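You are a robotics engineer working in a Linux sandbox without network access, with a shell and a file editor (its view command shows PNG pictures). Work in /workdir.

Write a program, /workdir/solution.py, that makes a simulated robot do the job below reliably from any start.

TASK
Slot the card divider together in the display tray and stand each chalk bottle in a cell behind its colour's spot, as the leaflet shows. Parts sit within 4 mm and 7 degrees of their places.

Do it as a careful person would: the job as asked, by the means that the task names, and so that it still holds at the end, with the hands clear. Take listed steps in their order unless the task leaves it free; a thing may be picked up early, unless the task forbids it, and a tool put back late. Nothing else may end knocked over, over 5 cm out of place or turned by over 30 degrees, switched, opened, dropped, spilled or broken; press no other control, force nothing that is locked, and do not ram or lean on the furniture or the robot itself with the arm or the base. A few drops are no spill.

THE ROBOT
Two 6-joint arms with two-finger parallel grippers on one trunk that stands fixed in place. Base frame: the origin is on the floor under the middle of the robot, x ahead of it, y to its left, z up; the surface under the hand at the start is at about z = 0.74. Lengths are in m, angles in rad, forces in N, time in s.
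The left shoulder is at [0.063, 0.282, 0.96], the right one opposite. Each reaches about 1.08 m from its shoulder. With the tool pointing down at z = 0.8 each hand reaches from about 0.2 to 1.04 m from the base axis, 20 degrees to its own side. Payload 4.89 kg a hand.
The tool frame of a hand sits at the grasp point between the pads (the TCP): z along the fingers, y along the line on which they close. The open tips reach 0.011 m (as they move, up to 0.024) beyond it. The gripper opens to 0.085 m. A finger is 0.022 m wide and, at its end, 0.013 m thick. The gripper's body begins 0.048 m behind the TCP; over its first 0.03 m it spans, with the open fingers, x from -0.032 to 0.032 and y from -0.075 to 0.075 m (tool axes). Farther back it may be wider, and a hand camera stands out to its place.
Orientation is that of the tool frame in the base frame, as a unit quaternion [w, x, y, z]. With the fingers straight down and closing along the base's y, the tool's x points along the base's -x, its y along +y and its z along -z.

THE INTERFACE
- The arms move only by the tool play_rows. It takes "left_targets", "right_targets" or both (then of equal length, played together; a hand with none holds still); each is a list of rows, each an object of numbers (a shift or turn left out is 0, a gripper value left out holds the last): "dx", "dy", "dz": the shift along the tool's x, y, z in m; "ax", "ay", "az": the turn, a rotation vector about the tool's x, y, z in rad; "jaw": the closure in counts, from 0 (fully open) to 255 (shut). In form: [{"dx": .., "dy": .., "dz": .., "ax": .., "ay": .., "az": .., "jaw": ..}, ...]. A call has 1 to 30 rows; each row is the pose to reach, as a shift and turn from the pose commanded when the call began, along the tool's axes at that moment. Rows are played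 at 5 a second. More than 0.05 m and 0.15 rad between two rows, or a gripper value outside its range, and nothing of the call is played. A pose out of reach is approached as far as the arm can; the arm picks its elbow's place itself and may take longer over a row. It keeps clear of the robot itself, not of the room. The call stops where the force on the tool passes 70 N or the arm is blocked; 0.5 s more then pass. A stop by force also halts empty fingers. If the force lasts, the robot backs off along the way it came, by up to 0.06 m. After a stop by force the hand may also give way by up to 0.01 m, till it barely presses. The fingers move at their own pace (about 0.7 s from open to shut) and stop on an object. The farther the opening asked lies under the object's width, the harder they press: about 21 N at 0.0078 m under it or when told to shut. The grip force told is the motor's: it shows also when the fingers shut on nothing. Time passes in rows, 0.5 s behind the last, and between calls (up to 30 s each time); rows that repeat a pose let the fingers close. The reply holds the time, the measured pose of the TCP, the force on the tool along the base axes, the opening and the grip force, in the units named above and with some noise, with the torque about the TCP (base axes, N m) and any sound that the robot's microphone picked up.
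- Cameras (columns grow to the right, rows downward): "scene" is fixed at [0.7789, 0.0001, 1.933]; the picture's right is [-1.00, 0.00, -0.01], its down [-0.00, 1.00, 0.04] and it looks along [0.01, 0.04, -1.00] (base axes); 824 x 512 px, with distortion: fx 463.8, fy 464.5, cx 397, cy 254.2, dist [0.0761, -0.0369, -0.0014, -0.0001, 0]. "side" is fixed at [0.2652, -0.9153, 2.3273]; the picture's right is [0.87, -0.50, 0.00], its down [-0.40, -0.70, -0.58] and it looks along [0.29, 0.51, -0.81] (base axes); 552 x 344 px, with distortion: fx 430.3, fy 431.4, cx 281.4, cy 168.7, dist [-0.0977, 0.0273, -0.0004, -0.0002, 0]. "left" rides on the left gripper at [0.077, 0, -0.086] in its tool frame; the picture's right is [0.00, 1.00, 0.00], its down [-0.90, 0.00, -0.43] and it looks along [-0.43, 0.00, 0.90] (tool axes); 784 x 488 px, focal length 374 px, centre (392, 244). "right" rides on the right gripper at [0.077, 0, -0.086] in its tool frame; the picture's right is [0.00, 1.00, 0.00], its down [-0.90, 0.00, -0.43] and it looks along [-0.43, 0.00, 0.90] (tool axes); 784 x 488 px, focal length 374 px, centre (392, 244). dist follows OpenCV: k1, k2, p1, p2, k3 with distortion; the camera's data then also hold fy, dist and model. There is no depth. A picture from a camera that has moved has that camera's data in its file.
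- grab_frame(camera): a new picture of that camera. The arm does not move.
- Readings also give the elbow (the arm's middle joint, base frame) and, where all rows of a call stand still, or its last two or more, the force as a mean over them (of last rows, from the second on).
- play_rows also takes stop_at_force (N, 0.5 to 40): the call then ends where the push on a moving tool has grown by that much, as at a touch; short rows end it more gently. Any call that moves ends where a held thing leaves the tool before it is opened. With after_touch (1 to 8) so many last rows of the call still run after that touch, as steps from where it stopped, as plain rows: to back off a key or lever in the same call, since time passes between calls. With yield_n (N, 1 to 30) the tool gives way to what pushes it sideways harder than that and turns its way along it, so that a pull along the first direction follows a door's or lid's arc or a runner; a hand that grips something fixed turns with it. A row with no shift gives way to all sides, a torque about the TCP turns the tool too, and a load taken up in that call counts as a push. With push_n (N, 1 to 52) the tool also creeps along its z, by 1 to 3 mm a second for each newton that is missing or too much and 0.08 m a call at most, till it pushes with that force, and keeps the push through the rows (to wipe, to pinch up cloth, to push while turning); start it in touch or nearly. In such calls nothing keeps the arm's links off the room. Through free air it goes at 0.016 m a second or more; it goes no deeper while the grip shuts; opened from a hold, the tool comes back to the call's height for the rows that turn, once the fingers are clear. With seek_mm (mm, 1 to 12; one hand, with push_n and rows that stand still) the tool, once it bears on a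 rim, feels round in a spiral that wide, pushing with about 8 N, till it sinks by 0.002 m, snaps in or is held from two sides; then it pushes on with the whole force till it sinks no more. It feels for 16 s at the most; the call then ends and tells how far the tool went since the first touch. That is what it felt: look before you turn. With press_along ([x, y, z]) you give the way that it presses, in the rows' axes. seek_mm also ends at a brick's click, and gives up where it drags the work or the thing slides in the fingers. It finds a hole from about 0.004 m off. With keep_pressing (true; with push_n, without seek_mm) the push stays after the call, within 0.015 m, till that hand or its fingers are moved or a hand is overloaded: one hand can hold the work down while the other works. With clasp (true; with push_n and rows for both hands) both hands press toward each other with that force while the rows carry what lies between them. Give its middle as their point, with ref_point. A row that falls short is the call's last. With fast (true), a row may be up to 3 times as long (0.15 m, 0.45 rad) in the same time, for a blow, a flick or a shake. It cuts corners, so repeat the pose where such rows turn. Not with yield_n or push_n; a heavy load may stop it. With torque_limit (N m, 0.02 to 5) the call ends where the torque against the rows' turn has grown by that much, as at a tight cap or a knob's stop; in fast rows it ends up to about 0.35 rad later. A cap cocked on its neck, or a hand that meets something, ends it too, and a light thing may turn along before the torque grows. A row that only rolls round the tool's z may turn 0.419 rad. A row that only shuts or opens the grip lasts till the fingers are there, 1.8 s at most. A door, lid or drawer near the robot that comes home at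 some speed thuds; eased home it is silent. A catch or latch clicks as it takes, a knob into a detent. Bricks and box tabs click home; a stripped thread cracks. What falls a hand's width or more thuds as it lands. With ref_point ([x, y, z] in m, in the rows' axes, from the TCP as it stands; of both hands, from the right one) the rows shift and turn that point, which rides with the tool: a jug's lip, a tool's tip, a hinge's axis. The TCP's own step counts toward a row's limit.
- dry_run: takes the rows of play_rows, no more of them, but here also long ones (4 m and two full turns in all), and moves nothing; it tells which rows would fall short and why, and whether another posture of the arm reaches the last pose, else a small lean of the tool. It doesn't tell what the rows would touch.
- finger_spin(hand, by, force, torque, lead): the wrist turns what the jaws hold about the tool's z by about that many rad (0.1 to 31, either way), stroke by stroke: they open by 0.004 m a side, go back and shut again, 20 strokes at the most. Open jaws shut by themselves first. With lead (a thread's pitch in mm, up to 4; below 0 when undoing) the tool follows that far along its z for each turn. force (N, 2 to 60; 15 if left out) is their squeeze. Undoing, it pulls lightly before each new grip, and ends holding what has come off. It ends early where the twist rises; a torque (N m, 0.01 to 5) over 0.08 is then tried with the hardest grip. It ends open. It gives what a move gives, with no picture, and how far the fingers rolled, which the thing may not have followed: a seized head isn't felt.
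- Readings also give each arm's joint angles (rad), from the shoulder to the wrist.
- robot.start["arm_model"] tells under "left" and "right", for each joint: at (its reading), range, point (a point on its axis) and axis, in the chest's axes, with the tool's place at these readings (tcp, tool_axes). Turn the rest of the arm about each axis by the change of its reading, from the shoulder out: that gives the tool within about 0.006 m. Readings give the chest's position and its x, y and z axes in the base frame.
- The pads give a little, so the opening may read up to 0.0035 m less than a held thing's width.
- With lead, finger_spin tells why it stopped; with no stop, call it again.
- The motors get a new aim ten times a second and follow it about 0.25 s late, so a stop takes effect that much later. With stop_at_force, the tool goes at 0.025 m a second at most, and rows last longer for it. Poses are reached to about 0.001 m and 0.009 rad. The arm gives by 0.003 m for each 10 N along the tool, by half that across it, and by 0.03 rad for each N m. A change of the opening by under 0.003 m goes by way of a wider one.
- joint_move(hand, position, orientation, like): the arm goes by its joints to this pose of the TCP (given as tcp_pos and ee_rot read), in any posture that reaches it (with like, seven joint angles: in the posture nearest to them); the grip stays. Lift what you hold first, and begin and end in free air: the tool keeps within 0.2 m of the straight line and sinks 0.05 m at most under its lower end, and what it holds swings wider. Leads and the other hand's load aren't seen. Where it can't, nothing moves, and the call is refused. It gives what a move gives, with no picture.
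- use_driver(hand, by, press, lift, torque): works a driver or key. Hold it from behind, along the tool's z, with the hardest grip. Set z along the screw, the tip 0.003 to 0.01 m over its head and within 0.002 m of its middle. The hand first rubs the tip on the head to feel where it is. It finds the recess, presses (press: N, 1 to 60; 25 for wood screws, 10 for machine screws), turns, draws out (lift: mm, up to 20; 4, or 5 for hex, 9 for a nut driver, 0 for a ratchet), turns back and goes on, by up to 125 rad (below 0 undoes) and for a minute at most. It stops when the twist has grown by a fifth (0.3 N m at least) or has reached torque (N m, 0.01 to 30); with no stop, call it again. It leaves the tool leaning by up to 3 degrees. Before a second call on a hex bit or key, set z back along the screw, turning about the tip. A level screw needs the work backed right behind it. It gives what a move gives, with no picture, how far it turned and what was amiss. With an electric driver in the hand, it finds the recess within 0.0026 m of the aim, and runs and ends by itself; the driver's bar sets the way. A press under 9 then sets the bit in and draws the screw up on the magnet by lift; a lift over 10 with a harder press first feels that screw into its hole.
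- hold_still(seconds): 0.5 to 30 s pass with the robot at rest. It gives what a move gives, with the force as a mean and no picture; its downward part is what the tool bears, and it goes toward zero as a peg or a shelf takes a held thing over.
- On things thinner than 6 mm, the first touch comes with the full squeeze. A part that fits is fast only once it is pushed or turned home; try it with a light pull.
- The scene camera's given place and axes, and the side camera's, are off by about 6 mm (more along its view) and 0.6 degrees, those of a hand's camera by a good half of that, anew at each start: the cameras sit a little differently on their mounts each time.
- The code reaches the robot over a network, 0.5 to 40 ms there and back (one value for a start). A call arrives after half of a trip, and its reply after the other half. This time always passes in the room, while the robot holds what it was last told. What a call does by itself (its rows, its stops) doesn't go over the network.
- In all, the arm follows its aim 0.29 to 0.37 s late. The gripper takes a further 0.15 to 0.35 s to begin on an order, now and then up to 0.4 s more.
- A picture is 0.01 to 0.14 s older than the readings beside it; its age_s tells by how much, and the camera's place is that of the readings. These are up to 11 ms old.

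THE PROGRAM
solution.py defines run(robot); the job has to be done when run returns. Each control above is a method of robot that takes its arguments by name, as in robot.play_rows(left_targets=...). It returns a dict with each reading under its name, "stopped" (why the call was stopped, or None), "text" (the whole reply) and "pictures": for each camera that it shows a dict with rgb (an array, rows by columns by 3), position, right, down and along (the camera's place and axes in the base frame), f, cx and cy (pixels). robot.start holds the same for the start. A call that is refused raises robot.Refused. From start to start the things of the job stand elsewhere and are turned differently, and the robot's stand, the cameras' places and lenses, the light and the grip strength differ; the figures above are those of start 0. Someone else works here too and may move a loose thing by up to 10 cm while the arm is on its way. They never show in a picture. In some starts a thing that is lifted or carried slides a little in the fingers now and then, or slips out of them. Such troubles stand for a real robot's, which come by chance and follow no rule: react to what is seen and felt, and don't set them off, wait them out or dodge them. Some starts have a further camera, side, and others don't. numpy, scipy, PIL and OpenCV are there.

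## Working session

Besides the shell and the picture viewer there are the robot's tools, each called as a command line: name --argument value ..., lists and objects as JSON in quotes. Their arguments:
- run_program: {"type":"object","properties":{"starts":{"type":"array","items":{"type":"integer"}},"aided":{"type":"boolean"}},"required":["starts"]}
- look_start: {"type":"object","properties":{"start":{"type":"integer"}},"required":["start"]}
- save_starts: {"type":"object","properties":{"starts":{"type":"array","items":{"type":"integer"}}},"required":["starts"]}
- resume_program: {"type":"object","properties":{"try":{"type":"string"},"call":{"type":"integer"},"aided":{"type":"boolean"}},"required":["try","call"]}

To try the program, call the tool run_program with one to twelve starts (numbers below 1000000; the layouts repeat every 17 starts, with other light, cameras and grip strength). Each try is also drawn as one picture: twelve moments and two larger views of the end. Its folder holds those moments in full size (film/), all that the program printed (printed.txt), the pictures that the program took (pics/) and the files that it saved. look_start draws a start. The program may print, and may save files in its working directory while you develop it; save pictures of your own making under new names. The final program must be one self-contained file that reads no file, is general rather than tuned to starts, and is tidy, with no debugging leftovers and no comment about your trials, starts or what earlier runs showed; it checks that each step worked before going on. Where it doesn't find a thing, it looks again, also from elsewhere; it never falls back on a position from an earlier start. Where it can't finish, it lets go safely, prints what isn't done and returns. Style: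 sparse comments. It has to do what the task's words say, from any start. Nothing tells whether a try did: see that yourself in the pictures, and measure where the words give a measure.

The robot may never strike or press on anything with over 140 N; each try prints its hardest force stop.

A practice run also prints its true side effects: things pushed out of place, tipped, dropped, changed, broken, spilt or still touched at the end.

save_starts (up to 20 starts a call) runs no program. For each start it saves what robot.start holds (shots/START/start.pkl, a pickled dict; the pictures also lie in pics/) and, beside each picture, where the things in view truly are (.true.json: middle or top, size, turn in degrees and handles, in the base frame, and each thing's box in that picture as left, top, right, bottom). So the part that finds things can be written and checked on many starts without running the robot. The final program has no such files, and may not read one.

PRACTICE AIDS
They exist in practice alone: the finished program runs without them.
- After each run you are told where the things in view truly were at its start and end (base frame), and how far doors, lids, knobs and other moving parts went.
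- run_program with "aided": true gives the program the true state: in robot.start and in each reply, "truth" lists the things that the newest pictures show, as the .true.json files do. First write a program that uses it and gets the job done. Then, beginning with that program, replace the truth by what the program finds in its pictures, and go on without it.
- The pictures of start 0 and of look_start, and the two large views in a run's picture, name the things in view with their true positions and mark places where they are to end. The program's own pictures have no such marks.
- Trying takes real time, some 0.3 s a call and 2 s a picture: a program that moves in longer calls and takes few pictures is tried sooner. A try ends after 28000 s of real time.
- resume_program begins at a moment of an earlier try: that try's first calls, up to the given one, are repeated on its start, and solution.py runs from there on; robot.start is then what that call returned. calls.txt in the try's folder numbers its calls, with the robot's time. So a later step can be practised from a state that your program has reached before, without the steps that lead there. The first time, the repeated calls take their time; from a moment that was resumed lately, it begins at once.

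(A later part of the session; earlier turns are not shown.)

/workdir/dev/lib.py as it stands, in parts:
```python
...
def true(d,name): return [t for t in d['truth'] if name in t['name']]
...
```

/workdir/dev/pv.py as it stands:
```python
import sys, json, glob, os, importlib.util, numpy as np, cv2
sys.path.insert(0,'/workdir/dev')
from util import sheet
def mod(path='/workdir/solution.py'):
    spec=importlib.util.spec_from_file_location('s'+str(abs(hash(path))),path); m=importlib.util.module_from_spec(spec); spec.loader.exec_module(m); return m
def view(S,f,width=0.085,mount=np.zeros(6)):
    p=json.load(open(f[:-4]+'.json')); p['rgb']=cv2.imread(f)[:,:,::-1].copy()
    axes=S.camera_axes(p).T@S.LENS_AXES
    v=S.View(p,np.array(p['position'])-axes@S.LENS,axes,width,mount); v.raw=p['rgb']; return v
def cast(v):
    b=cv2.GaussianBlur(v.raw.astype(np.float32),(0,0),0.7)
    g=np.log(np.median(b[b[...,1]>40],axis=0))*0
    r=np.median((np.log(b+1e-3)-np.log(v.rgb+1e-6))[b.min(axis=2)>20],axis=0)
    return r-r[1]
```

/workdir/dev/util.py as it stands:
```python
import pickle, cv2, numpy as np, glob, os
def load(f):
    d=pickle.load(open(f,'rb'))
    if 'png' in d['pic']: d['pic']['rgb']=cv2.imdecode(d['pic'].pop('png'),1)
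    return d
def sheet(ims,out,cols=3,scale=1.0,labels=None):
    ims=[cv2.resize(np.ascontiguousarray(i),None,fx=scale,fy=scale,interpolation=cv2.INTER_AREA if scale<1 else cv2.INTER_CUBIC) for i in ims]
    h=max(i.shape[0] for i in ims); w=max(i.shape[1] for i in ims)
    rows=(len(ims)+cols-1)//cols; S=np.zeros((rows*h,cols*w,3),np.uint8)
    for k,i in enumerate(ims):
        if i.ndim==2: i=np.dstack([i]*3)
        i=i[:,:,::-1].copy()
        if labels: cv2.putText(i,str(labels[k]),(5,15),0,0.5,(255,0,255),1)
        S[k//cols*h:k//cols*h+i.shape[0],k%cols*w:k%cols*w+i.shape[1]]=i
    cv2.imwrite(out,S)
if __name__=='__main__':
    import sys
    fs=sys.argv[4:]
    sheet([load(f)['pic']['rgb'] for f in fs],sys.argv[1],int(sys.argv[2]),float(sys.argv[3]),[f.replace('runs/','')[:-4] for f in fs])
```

run_program --starts '[298,114,117,121]' --aided true

```text
start 298: the program ran to its end; ended at 790 s after 371 calls; force stops 0; side effects: none; picture: runs/042_start298/film.png
truly, at the start (base frame, m): long divider strip middle [0.995, 0.373, 0.783], turned -110.0 degrees; short divider strip middle [0.84, 0.428, 0.783], turned -110.0 degrees; short divider strip middle [0.892, 0.409, 0.783], turned -110.0 degrees; short divider strip middle [0.943, 0.391, 0.783], turned -110.0 degrees; red chalk bottle middle [0.883, -0.351, 0.795], turned -11.0 degrees; red chalk bottle middle [0.721, -0.35, 0.795], turned 21.0 degrees; yellow chalk bottle middle [0.759, -0.128, 0.795], turned -105.0 degrees; yellow chalk bottle middle [0.964, -0.28, 0.795], turned -116.0 degrees; blue chalk bottle middle [0.838, -0.15, 0.795], turned 37.0 degrees; blue chalk bottle middle [0.856, -0.26, 0.795], turned 111.0 degrees; green chalk bottle middle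 [0.988, -0.117, 0.795], turned -146.0 degrees; green chalk bottle middle [0.746, -0.267, 0.795], turned -78.0 degrees; grooved block middle [0.918, 0.4, 0.752], turned -110.0 degrees
truly, at the end (base frame, m): long divider strip middle [0.839, 0.049, 0.785], turned 90.0 degrees; short divider strip middle [0.839, 0.102, 0.785], turned 0.0 degrees; short divider strip middle [0.838, 0.049, 0.785], turned 0.0 degrees; short divider strip middle [0.839, -0.004, 0.785], turned 0.0 degrees; red chalk bottle middle [0.813, 0.129, 0.805], turned 22.0 degrees; red chalk bottle middle [0.865, 0.128, 0.805], turned 53.0 degrees; yellow chalk bottle middle [0.866, 0.076, 0.805], turned -95.0 degrees; yellow chalk bottle middle [0.812, 0.075, 0.805], turned -77.0 degrees; blue chalk bottle middle [0.867, 0.022, 0.805], turned 77.0 degrees; blue chalk bottle middle [0.812, 0.023, 0.805], turned 131.0 degrees; green chalk bottle middle [0.813, -0.032, 0.805], turned -153.0 degrees; green chalk bottle middle [0.865, -0.031, 0.805], turned -62.0 degrees; grooved block middle [0.924, 0.399, 0.752], turned -111.0 degrees
OFFCELL (0, 2) [ 1.6 -1.4]
OFFCELL (0, 0) [-1.2 -0.6]
OFFCELL (1, 0) [-0.5  0.7]
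OFFCELL (0, 1) [0.4 0.8]
OFFCELL (1, 1) [-0.2  1.6]
OFFCELL (1, 2) [-0.7 -1.2]
OFFCELL (0, 3) [0.5 0.2]
OFFCELL (1, 3) [-0.1  0.5]

The divider is built and all bottles stand in their cells.

start 114: the program ran to its end; ended at 726 s after 359 calls; force stops 0; side effects: none; picture: runs/042_start114/film.png
truly, at the start (base frame, m): long divider strip middle [0.97, 0.273, 0.783], turned -56.0 degrees; short divider strip middle [0.833, 0.182, 0.783], turned -56.0 degrees; short divider strip middle [0.878, 0.212, 0.783], turned -56.0 degrees; short divider strip middle [0.924, 0.243, 0.783], turned -56.0 degrees; red chalk bottle middle [0.856, -0.47, 0.795], turned 142.0 degrees; red chalk bottle middle [0.775, -0.458, 0.795], turned 14.0 degrees; yellow chalk bottle middle [0.679, -0.226, 0.795], turned -107.0 degrees; yellow chalk bottle middle [0.918, -0.35, 0.795], turned -140.0 degrees; blue chalk bottle middle [0.769, -0.267, 0.795], turned 36.0 degrees; blue chalk bottle middle [0.828, -0.361, 0.795], turned 59.0 degrees; green chalk bottle middle [0.957, -0.272, 0.795], turned 158.0 degrees; green chalk bottle middle [0.706, -0.393, 0.795], turned 79.0 degrees; grooved block middle [0.901, 0.227, 0.752], turned -56.0 degrees; display tray middle [0.79, -0.05, 0.775], turned -90.0 degrees
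truly, at the end (base frame, m): long divider strip middle [0.789, -0.05, 0.785], turned -90.0 degrees; short divider strip middle [0.789, 0.002, 0.785], turned 0.0 degrees; short divider strip middle [0.789, -0.05, 0.785], turned 0.0 degrees; short divider strip middle [0.79, -0.103, 0.785], turned 0.0 degrees; red chalk bottle middle [0.764, 0.029, 0.805], turned 178.0 degrees; red chalk bottle middle [0.816, 0.03, 0.805], turned 79.0 degrees; yellow chalk bottle middle [0.816, -0.024, 0.805], turned -94.0 degrees; yellow chalk bottle middle [0.763, -0.024, 0.805], turned -87.0 degrees; blue chalk bottle middle [0.816, -0.076, 0.805], turned 80.0 degrees; blue chalk bottle middle [0.764, -0.076, 0.805], turned 81.0 degrees; green chalk bottle middle [0.764, -0.128, 0.805], turned -160.0 degrees; green chalk bottle middle [0.815, -0.129, 0.805], turned 99.0 degrees
OFFCELL (0, 2) [ 0.4 -2.2]
OFFCELL (0, 0) [-1.4 -0.1]
OFFCELL (1, 0) [-0.8 -0.6]
OFFCELL (0, 1) [0.4 0.7]
OFFCELL (1, 1) [-1.8  0.1]
OFFCELL (1, 2) [-0.6 -1.8]
OFFCELL (0, 3) [-0.1  0.5]
OFFCELL (1, 3) [-0.5 -0. ]

The divider is built and all bottles stand in their cells.

start 117: the program ran to its end; ended at 443 s after 187 calls; force stops 0; side effects: none; picture: runs/042_start117/film.png
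truly, at the start (base frame, m): long divider strip middle [0.789, 0.154, 0.783], turned -119.0 degrees; short divider strip middle [0.645, 0.236, 0.783], turned -119.0 degrees; short divider strip middle [0.693, 0.209, 0.783], turned -119.0 degrees; short divider strip middle [0.741, 0.181, 0.783], turned -119.0 degrees; red chalk bottle middle [0.788, -0.55, 0.795], turned 157.0 degrees; red chalk bottle middle [0.696, -0.542, 0.795], turned -30.0 degrees; yellow chalk bottle middle [0.622, -0.338, 0.795], turned -109.0 degrees; yellow chalk bottle middle [0.92, -0.477, 0.795], turned -105.0 degrees; blue chalk bottle middle [0.76, -0.357, 0.795], turned 58.0 degrees; blue chalk bottle middle [0.733, -0.464, 0.795], turned 101.0 degrees; green chalk bottle middle [0.836, -0.359, 0.795], turned -157.0 degrees; green chalk bottle middle [0.629, -0.439, 0.795], turned -27.0 degrees; grooved block middle [0.717, 0.195, 0.752], turned -119.0 degrees; display tray middle [0.74, -0.15, 0.775], turned -90.0 degrees
truly, at the end (base frame, m): long divider strip middle [0.74, -0.15, 0.785], turned -90.0 degrees; short divider strip middle [0.61, 0.255, 0.759], turned -119.0 degrees; short divider strip middle [0.74, -0.097, 0.785], turned 0.0 degrees; short divider strip middle [0.74, -0.15, 0.785], turned 0.0 degrees; red chalk bottle middle [0.788, -0.55, 0.795], turned 157.0 degrees; red chalk bottle middle [0.696, -0.542, 0.795], turned -30.0 degrees; yellow chalk bottle middle [0.622, -0.338, 0.795], turned -109.0 degrees; yellow chalk bottle middle [0.92, -0.477, 0.795], turned -105.0 degrees; blue chalk bottle middle [0.76, -0.357, 0.795], turned 58.0 degrees; blue chalk bottle middle [0.733, -0.464, 0.795], turned 101.0 degrees; green chalk bottle middle [0.836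, -0.359, 0.795], turned -157.0 degrees; green chalk bottle middle [0.629, -0.439, 0.795], turned -27.0 degrees; grooved block middle [0.717, 0.195, 0.752], turned -119.0 degrees; display tray middle [0.741, -0.149, 0.775], turned -90.0 degrees
LOST 161.1 call 64 set_short_strip/carry_strip [0.6453 0.2348 0.9185]
search search plan! push
Not finished: a fallen strip lies where it can't be picked up. Still to place: 1 of the 4 strips and 8 of the 8 bottles.

start 121: the program ran to its end; ended at 212 s after 73 calls; force stops 0; side effects: none; picture: runs/042_start121/film.png
truly, at the start (base frame, m): long divider strip middle [0.942, 0.278, 0.783], turned -107.0 degrees; short divider strip middle [0.784, 0.326, 0.783], turned -107.0 degrees; short divider strip middle [0.837, 0.31, 0.783], turned -107.0 degrees; short divider strip middle [0.889, 0.294, 0.783], turned -107.0 degrees; red chalk bottle middle [0.794, -0.386, 0.795], turned 148.0 degrees; red chalk bottle middle [0.678, -0.389, 0.795], turned -8.0 degrees; yellow chalk bottle middle [0.71, -0.222, 0.795], turned -87.0 degrees; yellow chalk bottle middle [0.883, -0.358, 0.795], turned -95.0 degrees; blue chalk bottle middle [0.79, -0.229, 0.795], turned 46.0 degrees; blue chalk bottle middle [0.777, -0.309, 0.795], turned 93.0 degrees; green chalk bottle middle [0.922, -0.219, 0.795], turned -149.0 degrees; green chalk bottle middle [0.673, -0.304, 0.795], turned -15.0 degrees; grooved block middle [0.863, 0.302, 0.752], turned -107.0 degrees; display tray middle [0.79, 0.0, 0.775], turned -90.0 degrees
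truly, at the end (base frame, m): long divider strip middle [0.805, -0.001, 0.751], turned 90.0 degrees; short divider strip middle [0.784, 0.326, 0.783], turned -107.0 degrees; short divider strip middle [0.837, 0.31, 0.783], turned -107.0 degrees; short divider strip middle [0.889, 0.294, 0.783], turned -107.0 degrees; red chalk bottle middle [0.794, -0.386, 0.795], turned 148.0 degrees; red chalk bottle middle [0.678, -0.389, 0.795], turned -8.0 degrees; yellow chalk bottle middle [0.71, -0.222, 0.795], turned -87.0 degrees; yellow chalk bottle middle [0.883, -0.358, 0.795], turned -95.0 degrees; blue chalk bottle middle [0.79, -0.229, 0.795], turned 46.0 degrees; blue chalk bottle middle [0.777, -0.309, 0.795], turned 93.0 degrees; green chalk bottle middle [0.922, -0.219, 0.795], turned -149.0 degrees; green chalk bottle middle [0.673, -0.304, 0.795], turned -15.0 degrees; grooved block middle [0.863, 0.302, 0.752], turned -107.0 degrees
LOST 110.2 call 43 set_long_strip/carry_strip/feel_down [0.7902 0.0042 0.8925]
search plan! push
Not finished: a fallen strip lies where it can't be picked up. Still to place: 4 of the 4 strips and 8 of the 8 bottles.
```

```bash
cd /workdir; grep -v -E "^(STRIP|CELL)" runs/042_start121/log.txt | cut -c1-230 | head -14; echo ----; grep -E "LOST|SLID|TEXT|<<|>>|MOVED" runs/042_start117/log.txt | cut -c1-210 | head -16; python3 dev/util.py dev/o.png 3 0.55 $(ls runs/042_start121/*.pkl | tail -5 | head -3) $(ls runs/042_start117/*.pkl | tail -5 | head -3)
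```

```text
call 38 set_long_strip/carry_strip/take_strip/pinch grip True 0.0027
grip 95.0 long divider strip 0.0027 15.2 [73. 20. -0.] [ 6.2  0.1 34.3]
call 42 feel set_long_strip/carry_strip aim [0.79   0.0045 0.8156] thing ([0.79, 0.002, 0.885], 90.0, 0, [0.849, 0.92]) tcp [0.7895 0.0062 0.919 ]
STOP 110.2 set_long_strip/carry_strip/feel_down stopped in row 9 (left hand): the held thing left  L [0.7902, 0.0042, 0.8925] R [0.6196, -0.4497, 1.0398]
SLID 110.2 after 15.2 s dz 0.075 long divider strip [  14.6    0.4 -107.1] [0.805, -0.001, 0.751] 90.0 90 [0.75, 0.753] 0.0
LOST 110.2 call 43 set_long_strip/carry_strip/feel_down [0.7902 0.0042 0.8925]
>> search_strip call 45 (Strip(207 mid [ 0.79   -0.0001  0.7851] yaw -90 pitch 0 tilt 0), [0.7902 0.0042 0.8925])
<< search_strip call 70 Strip(207 mid [ 0.8047 -0.0008  0.7514] yaw 90 pitch -0 tilt 90) [('long ', [0.805, -0.001, 0.751], 90.0, 90), ('short', [0.784, 0.326, 0.783], -107.0, 0), ('short', [0.837, 0.31, 0.783], -107.0, 0), ('shor
>> plan_lift call 70 (Strip(207 mid [ 0.8047 -0.0008  0.7514] yaw 90 pitch -0 tilt 90), array)
<< plan_lift call 70 None [('long ', [0.805, -0.001, 0.751], 90.0, 90), ('short', [0.784, 0.326, 0.783], -107.0, 0), ('short', [0.837, 0.31, 0.783], -107.0, 0), ('short', [0.889, 0.294, 0.783], -107.0, 0)]
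>> push_stray call 70 (Strip(207 mid [ 0.8047 -0.0008  0.7514] yaw 90 pitch -0 tilt 90), array)
<< push_stray call 70 False [('long ', [0.805, -0.001, 0.751], 90.0, 90), ('short', [0.784, 0.326, 0.783], -107.0, 0), ('short', [0.837, 0.31, 0.783], -107.0, 0), ('short', [0.889, 0.294, 0.783], -107.0, 0)]
Not finished: a fallen strip lies where it can't be picked up. Still to place: 4 of the 4 strips and 8 of the 8 bottles.
aim errors [0.5918 0.6269 0.4995] [1.4086 1.5225 1.1656] cpu 45 clock 212.0 calls 73 pics 26
----
SLID 161.1 after 2.8 s dz 0.100 short divider strip [  48.5  -26.  -100.3] [0.693, 0.208, 0.783] -119.0 0 [0.748, 0.818] 0.0
LOST 161.1 call 64 set_short_strip/carry_strip [0.6453 0.2348 0.9185]
>> search_strip call 65 (Strip(101 mid [ 0.74   -0.0969  0.7851] yaw -0 pitch 0 tilt 0), [0.6453 0.2348 0.9185])
<< search_strip call 98 Strip(101 mid [0.6107 0.2546 0.759 ] yaw 61 pitch -0 tilt 118) [('long ', [0.74, -0.15, 0.785], -90.0, 0), ('short', [0.61, 0.255, 0.759], -119.0, 120), ('short', [0.693, 0.208, 0.783], 
MOVED 280.0 set_short_strip short divider strip [0.74, -0.097, 0.812] [0.74, -0.097, 0.785] 0.0 0.0 0 R [0.7398, -0.2354, 0.8218] L [0.7402, -0.097, 0.8473]
MOVED 340.6 set_short_strip short divider strip [0.74, -0.15, 0.812] [0.74, -0.15, 0.785] 0.0 0.0 0 R [0.6197, -0.4495, 1.0409] L [0.7397, -0.1502, 0.8478]
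>> search_strip call 153 (Strip(101 mid [ 0.7396 -0.2032  0.7851] yaw -0 pitch 0 tilt 0), [0.6107 0.2546 0.759 ])
<< search_strip call 184 Strip(101 mid [0.6106 0.2548 0.7584] yaw 61 pitch 1 tilt 119) [('long ', [0.74, -0.15, 0.785], -90.0, 0), ('short', [0.61, 0.255, 0.759], -119.0, 120), ('short', [0.74, -0.097, 0.785], 
>> plan_lift call 184 (Strip(101 mid [0.6106 0.2548 0.7584] yaw 61 pitch 1 tilt 119), array)
<< plan_lift call 184 None [('long ', [0.74, -0.15, 0.785], -90.0, 0), ('short', [0.61, 0.255, 0.759], -119.0, 120), ('short', [0.74, -0.097, 0.785], 0.0, 0), ('short', [0.74, -0.15, 0.785], 0.0, 0)]
>> push_stray call 184 (Strip(101 mid [0.6106 0.2548 0.7584] yaw 61 pitch 1 tilt 119), array)
<< push_stray call 184 False [('long ', [0.74, -0.15, 0.785], -90.0, 0), ('short', [0.61, 0.255, 0.759], -119.0, 120), ('short', [0.74, -0.097, 0.785], 0.0, 0), ('short', [0.74, -0.15, 0.785], 0.0, 0)]
```

View /workdir/dev/o.png

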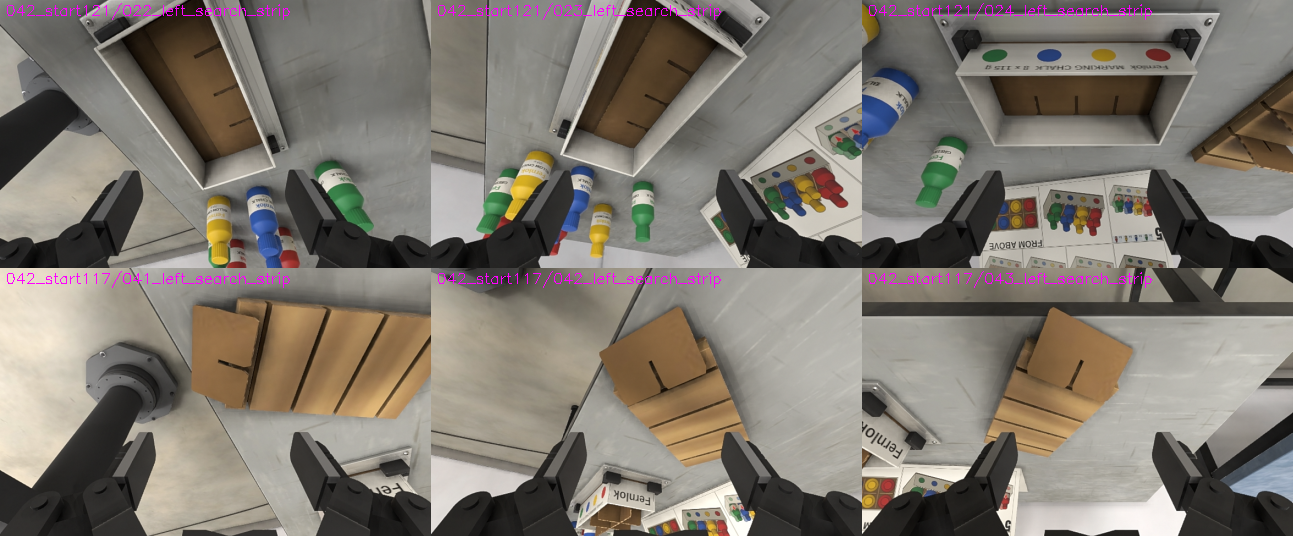

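```bash
cd /workdir; sed -n 61,150p src/a_base.py; sed -n 128,162p src/f_strays.py; grep -n "^def \|^class " src/f_strays.py
```

```text
def first(option):
    return option[0]


def frame(x, y):
    """Axes with the first along x and the second towards y."""
    z = unit(np.cross(x, y))
    return np.column_stack([unit(x), np.cross(z, unit(x)), z])


def wrap(degrees):
    return (degrees + 180) % 360 - 180


def flat(yaw):
    return np.array([np.cos(np.radians(yaw)), np.sin(np.radians(yaw)), 0.0])


def heading(v):
    return np.degrees(np.arctan2(v[1], v[0]))


def turn(yaw):
    return rot(UP * np.radians(yaw))


def at_height(p, z):
    return np.array([p[0], p[1], z])


def box(low, high):
    return np.array(list(itertools.product(*zip(low, high))), float)


def skin(corners, spacing=0.006):
    """Points on the faces of a box."""
    sides = corners[[4, 2, 1]] - corners[0]
    steps = [np.linspace(0, 1, 2 + int(np.linalg.norm(side) / spacing)) for side in sides]
    shares = np.stack(np.meshgrid(*steps), axis=-1).reshape(-1, 3)
    return corners[0] + shares[np.any(shares % 1 == 0, axis=1)] @ sides


def tool(yaw=0.0, lean=0.0, roll=0.0):
    """Tool axes: straight down at zero, the fingers pointing towards yaw when leaning."""
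    return Rotation.from_euler("ZYX", [yaw, -lean, roll], degrees=True).as_matrix() @ FLIP


def tool_angles(axes):
    return Rotation.from_matrix(axes @ FLIP).as_euler("ZYX", degrees=True) * [1, -1, 1]


def tcp_for(point, axes):
    return point - PAD * axes[:, 2]


def tip_reach(width):
    return np.interp(width, (0.0, 0.03, 0.045, 0.06, 0.073, 0.0856), (0.024, 0.0234, 0.0216, 0.019, 0.0153, 0.0107))


def finger_boxes(width, knuckles=True):
    """Corners of the pads and the links behind them, in the tool frame."""
    tip, y = tip_reach(width), width / 2
    parts = [box([-0.011, y, tip - 0.038], [0.011, y + 0.014, tip]),
             box([-0.014, y, tip - 0.05], [0.014, y + 0.021, tip - 0.034]),
             box([-0.02, y - 0.004, tip - 0.07], [0.02, y + 0.022, tip - 0.046]),
             box([-0.008, y, tip - 0.062], [0.008, y + 0.04, tip - 0.041])]
    parts += [box([-0.015, 0.0, -0.06], [0.015, 0.075, -0.05])] * knuckles
    return parts + [part * [1, -1, 1] for part in parts]


@functools.lru_cache(None)
def hand_boxes(*widths):
    """The fingers at these openings, the camera, the gripper's body and the wrist."""
    camera = LENS + box([-0.023, -0.023, -0.028], [0.023, 0.023, 0.002]) @ LENS_AXES
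    fingers = [part for width in widths for part in finger_boxes(width, knuckles=False)]
    return np.array(fingers + [camera, box([-0.036, -0.04, -0.15], [0.036, 0.04, -0.05]),
                               box([-0.05, -0.05, -0.3], [0.05, 0.05, -0.15])])


def hand_room(tcp, axes, widths, points):
    """The least gap, up to 0.02 m, between the hand and the points or the table."""
    parts, local = hand_boxes(*widths), (points - tcp) @ axes
    local = local[np.all(np.abs(local - [0.03, 0, -0.13]) < [0.11, 0.11, 0.18], axis=1)]
    gaps = [np.maximum(low - local, local - high).max(axis=1).min(initial=0.02)
            for low, high in zip(parts.min(axis=1), parts.max(axis=1))]
    return min(*gaps, tcp[2] + (parts @ axes[2]).min() - TABLE)


    for _, guess in sorted(guesses, key=first, reverse=True):
        known = any(guess.within(other, (0.02, 0.012, 0.025)) for other in others)
        if len(tried) < 8 and not known and not any(guess.within(other, 0.012) for other in tried):
            tried.append(guess)
    found = []
    for value, strip in sorted((fit_either_way(guess, pictures) for guess in tried), key=first, reverse=True):
        if value > 0.45 and not any(strip.within(other) for other in others + found):
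            found.append(strip)
    return found


def loose_grips(length):
    """Ways to hold a strip, in its own frame: a cost, the TCP, the tool's axes, and the openings before and after."""
    half = np.array([length, 0, STRIP_HEIGHT]) / 2
    for along, spin in itertools.product(np.linspace(-1, 1, 5), (0, 180)):
        for up, angle, inset in itertools.product((1, 0, -1), range(0, 360, 30), (0.01, 0.002)):
            axes = rot([0, np.radians(angle), 0]) @ tool(spin)
            point = np.array([along, 0, up]) * (half - inset)
            if np.any(np.abs(point - (inset + 0.015) * axes[:, 2]) > half + 0.002):
                cost = 15 * (inset < 0.01) + 100 * abs(point[0])
                yield cost, tcp_for(point - half * UP, axes), axes, (0.026, CARD)
        for side, lean in itertools.product((90, -90), (0, 12, -12)):
            axes = rot([np.radians(side), 0, 0]) @ tool(spin, lean)
            point = np.array([along * (half[0] - 0.02), 0, -half[2]])
            short = tip_reach(STRIP_HEIGHT) + 0.003 + 0.011 * abs(axes[1, 0])
            yield 15 + abs(lean) + 200 * abs(point[0]), point - short * axes[:, 2], axes, (0.078, STRIP_HEIGHT)


def corner_grips(length):
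    """The TCP and the tool's axes, in a strip's frame, that hold a top corner and leave the middle free."""
    for lean, side in itertools.product((45, 60, 35), (1, -1)):
        axes = tool(90 + 90 * side, lean)
        yield tcp_for(np.array([side * (length / 2 - 0.011), 0, -0.015]), axes), axes


1:class Lines:
46:def outline(length, spacing):
60:def edges_in_space(pictures):
83:def fit_loose_strip(strip, pictures, leeways=(4, 1.5), free=(1, 1, 1, 1, 1, 1)):
95:def fit_either_way(strip, pictures):
100:def levelled(strip, likeness, pictures):
111:def guess_loose_strips(length, pictures, others):
139:def loose_grips(length):
156:def corner_grips(length):
```

```bash
cd /workdir; cat dev/drop4.py; python3 - <<'EOF'
import pickle
d=pickle.load(open('/workdir/dev/strays.pkl','rb')); print(type(d),len(d)); print(str(d[0] if isinstance(d,list) else list(d.items())[0])[:600])
EOF
```

```text
# ---- practice: bottles are dropped over the tray ----
_rng, _job = None, []
_init = Job.__init__
def _init2(self, robot):
    _init(self, robot); _job.append(self)
Job.__init__ = _init2
Job.true_up_divider = lambda self: None


def inject(robot, name, kw, where, S):
    global _rng
    _rng = _rng or np.random.default_rng(int(1e4 * sum(np.abs(robot.start["left_force"]) * [1, 7, 31])))
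    h = S["hands"].get("right")
    if name != "play_rows" or not h or not h.holding or not where.endswith("carry_bottle"):
        return None
    job = _job[0]
    S.setdefault("skip", _rng.integers(0, 5))
    rows = kw["right_targets"]
    P = [h.aim + h.aim_axes @ [q["dx"], q["dy"], q["dz"]] for q in rows]
    over = [i for i, p in enumerate(P) if p[2] > 0.99 and job.tray.covers(p, 0.015) and np.linalg.norm(p - P[-1]) > 0.012]
    if not over or len(job.cells) < S["skip"] or S.get("dropped_at") == len(job.cells):
        return None
    S["dropped_at"] = len(job.cells)
    k = max(0, _rng.choice(over) - 1)
    r = robot.play_rows(right_targets=[dict(q, jaw=120.0) if i >= k else q for i, q in enumerate(rows[:k + 4])])
    print("DROP", k, len(rows), P[k])
    S["drop"] = True
    return dict(r, stopped="it left the tool")


_stand = Job.stand_in_cell
def _stand2(self, bottle, cell):
    S = self.right.robot.state
    ok = _stand(self, bottle, cell)
    if S.pop("drop", False):
        self.after_drop(cell)
    return ok
Job.stand_in_cell = _stand2


def after_drop(self, cell):
    S = self.right.robot.state
    for yaw, lean in ((0, 0), (-60, 10), (60, 10), (120, 10)):
        self.right.look_at(self.tray.point(0, 0, 0.03), 0.3, yaw, lean)
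    odd = [t for t in S["r"]["truth"] if "bottle" in t["name"] and (t["tilt"] > 3 or self.tray.covers(np.array(t["centre"]), 0.03))
           and not any(np.linalg.norm(b.point(0.055) - t["centre"]) < 0.006 for b in self.cells.values())]
    S["events"].append("pic %d cell %s ok %s: %s" % (S["n"], cell, cell in self.cells, [(t["name"][:3], np.round(self.tray.local(t["centre"]) * 1000).tolist(), t["tilt"]) for t in odd]))
    if any(self.tray.covers(np.array(t["centre"]), 0.01) for t in odd) and STOP_ON_TRAY:
        raise Trouble("test over")
Job.after_drop = after_drop
STOP_ON_TRAY = False
<class 'dict'> 34
(0, [(array([1.02700203, 0.42561017, 0.74193167]), array([[-0.26746034,  0.37090287,  0.88932336],
       [ 0.96355159,  0.10847828,  0.24454202],
       [-0.00577093,  0.92231422, -0.38639768]]), np.float64(0.7929706931114197))])
```

```bash
cd /workdir/dev; cat > t16.py <<'EOF'
from pv import *
ims=[];lab=[]
for s in range(200,217):
    d=f'/workdir/shots/{s}/pics/'
    p=json.load(open(d+'000_scene.json')); im=cv2.imread(d+'000_scene.png')[:,:,::-1]
    T=[t for f in glob.glob(d+'*.true.json') for t in (lambda j: j if isinstance(j,list) else j.get('things',j.get('truth',[])))(json.load(open(f)))]
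    tr=[t for t in T if 'tray' in t['name']]
    if not tr: continue
    c=np.array(tr[0].get('centre') or tr[0].get('middle'))
    X,Y=np.meshgrid(np.arange(0.5,-0.3,-0.005),np.arange(0.9,-0.9,-0.005),indexing='ij')
    P=np.stack([X+c[0],Y+c[1],np.full_like(X,0.74)],-1).reshape(-1,3)
    R=np.array([p['right'],p['down'],p['along']]); L=(P-p['position'])@R.T
    uv,_=cv2.projectPoints(L,np.zeros(3),np.zeros(3),np.array([[p['f'],0,p['cx']],[0,p.get('fy',p['f']),p['cy']],[0,0,1.]]),np.array(p.get('dist',[0]*5),float))
    o=cv2.remap(np.ascontiguousarray(im),uv.reshape(*X.shape,2).astype(np.float32),None,cv2.INTER_LINEAR)
    for x in (-0.17,0.15): o[int(round((0.5-x)/0.005)),::4]=(255,0,0)
    ims.append(o); lab.append(f'{s} {c[0]:.2f} {c[1]:.2f}')
sheet(ims,'o.png',4,1.0,lab)
EOF
python3 t16.py
```

```text
(no output)
```

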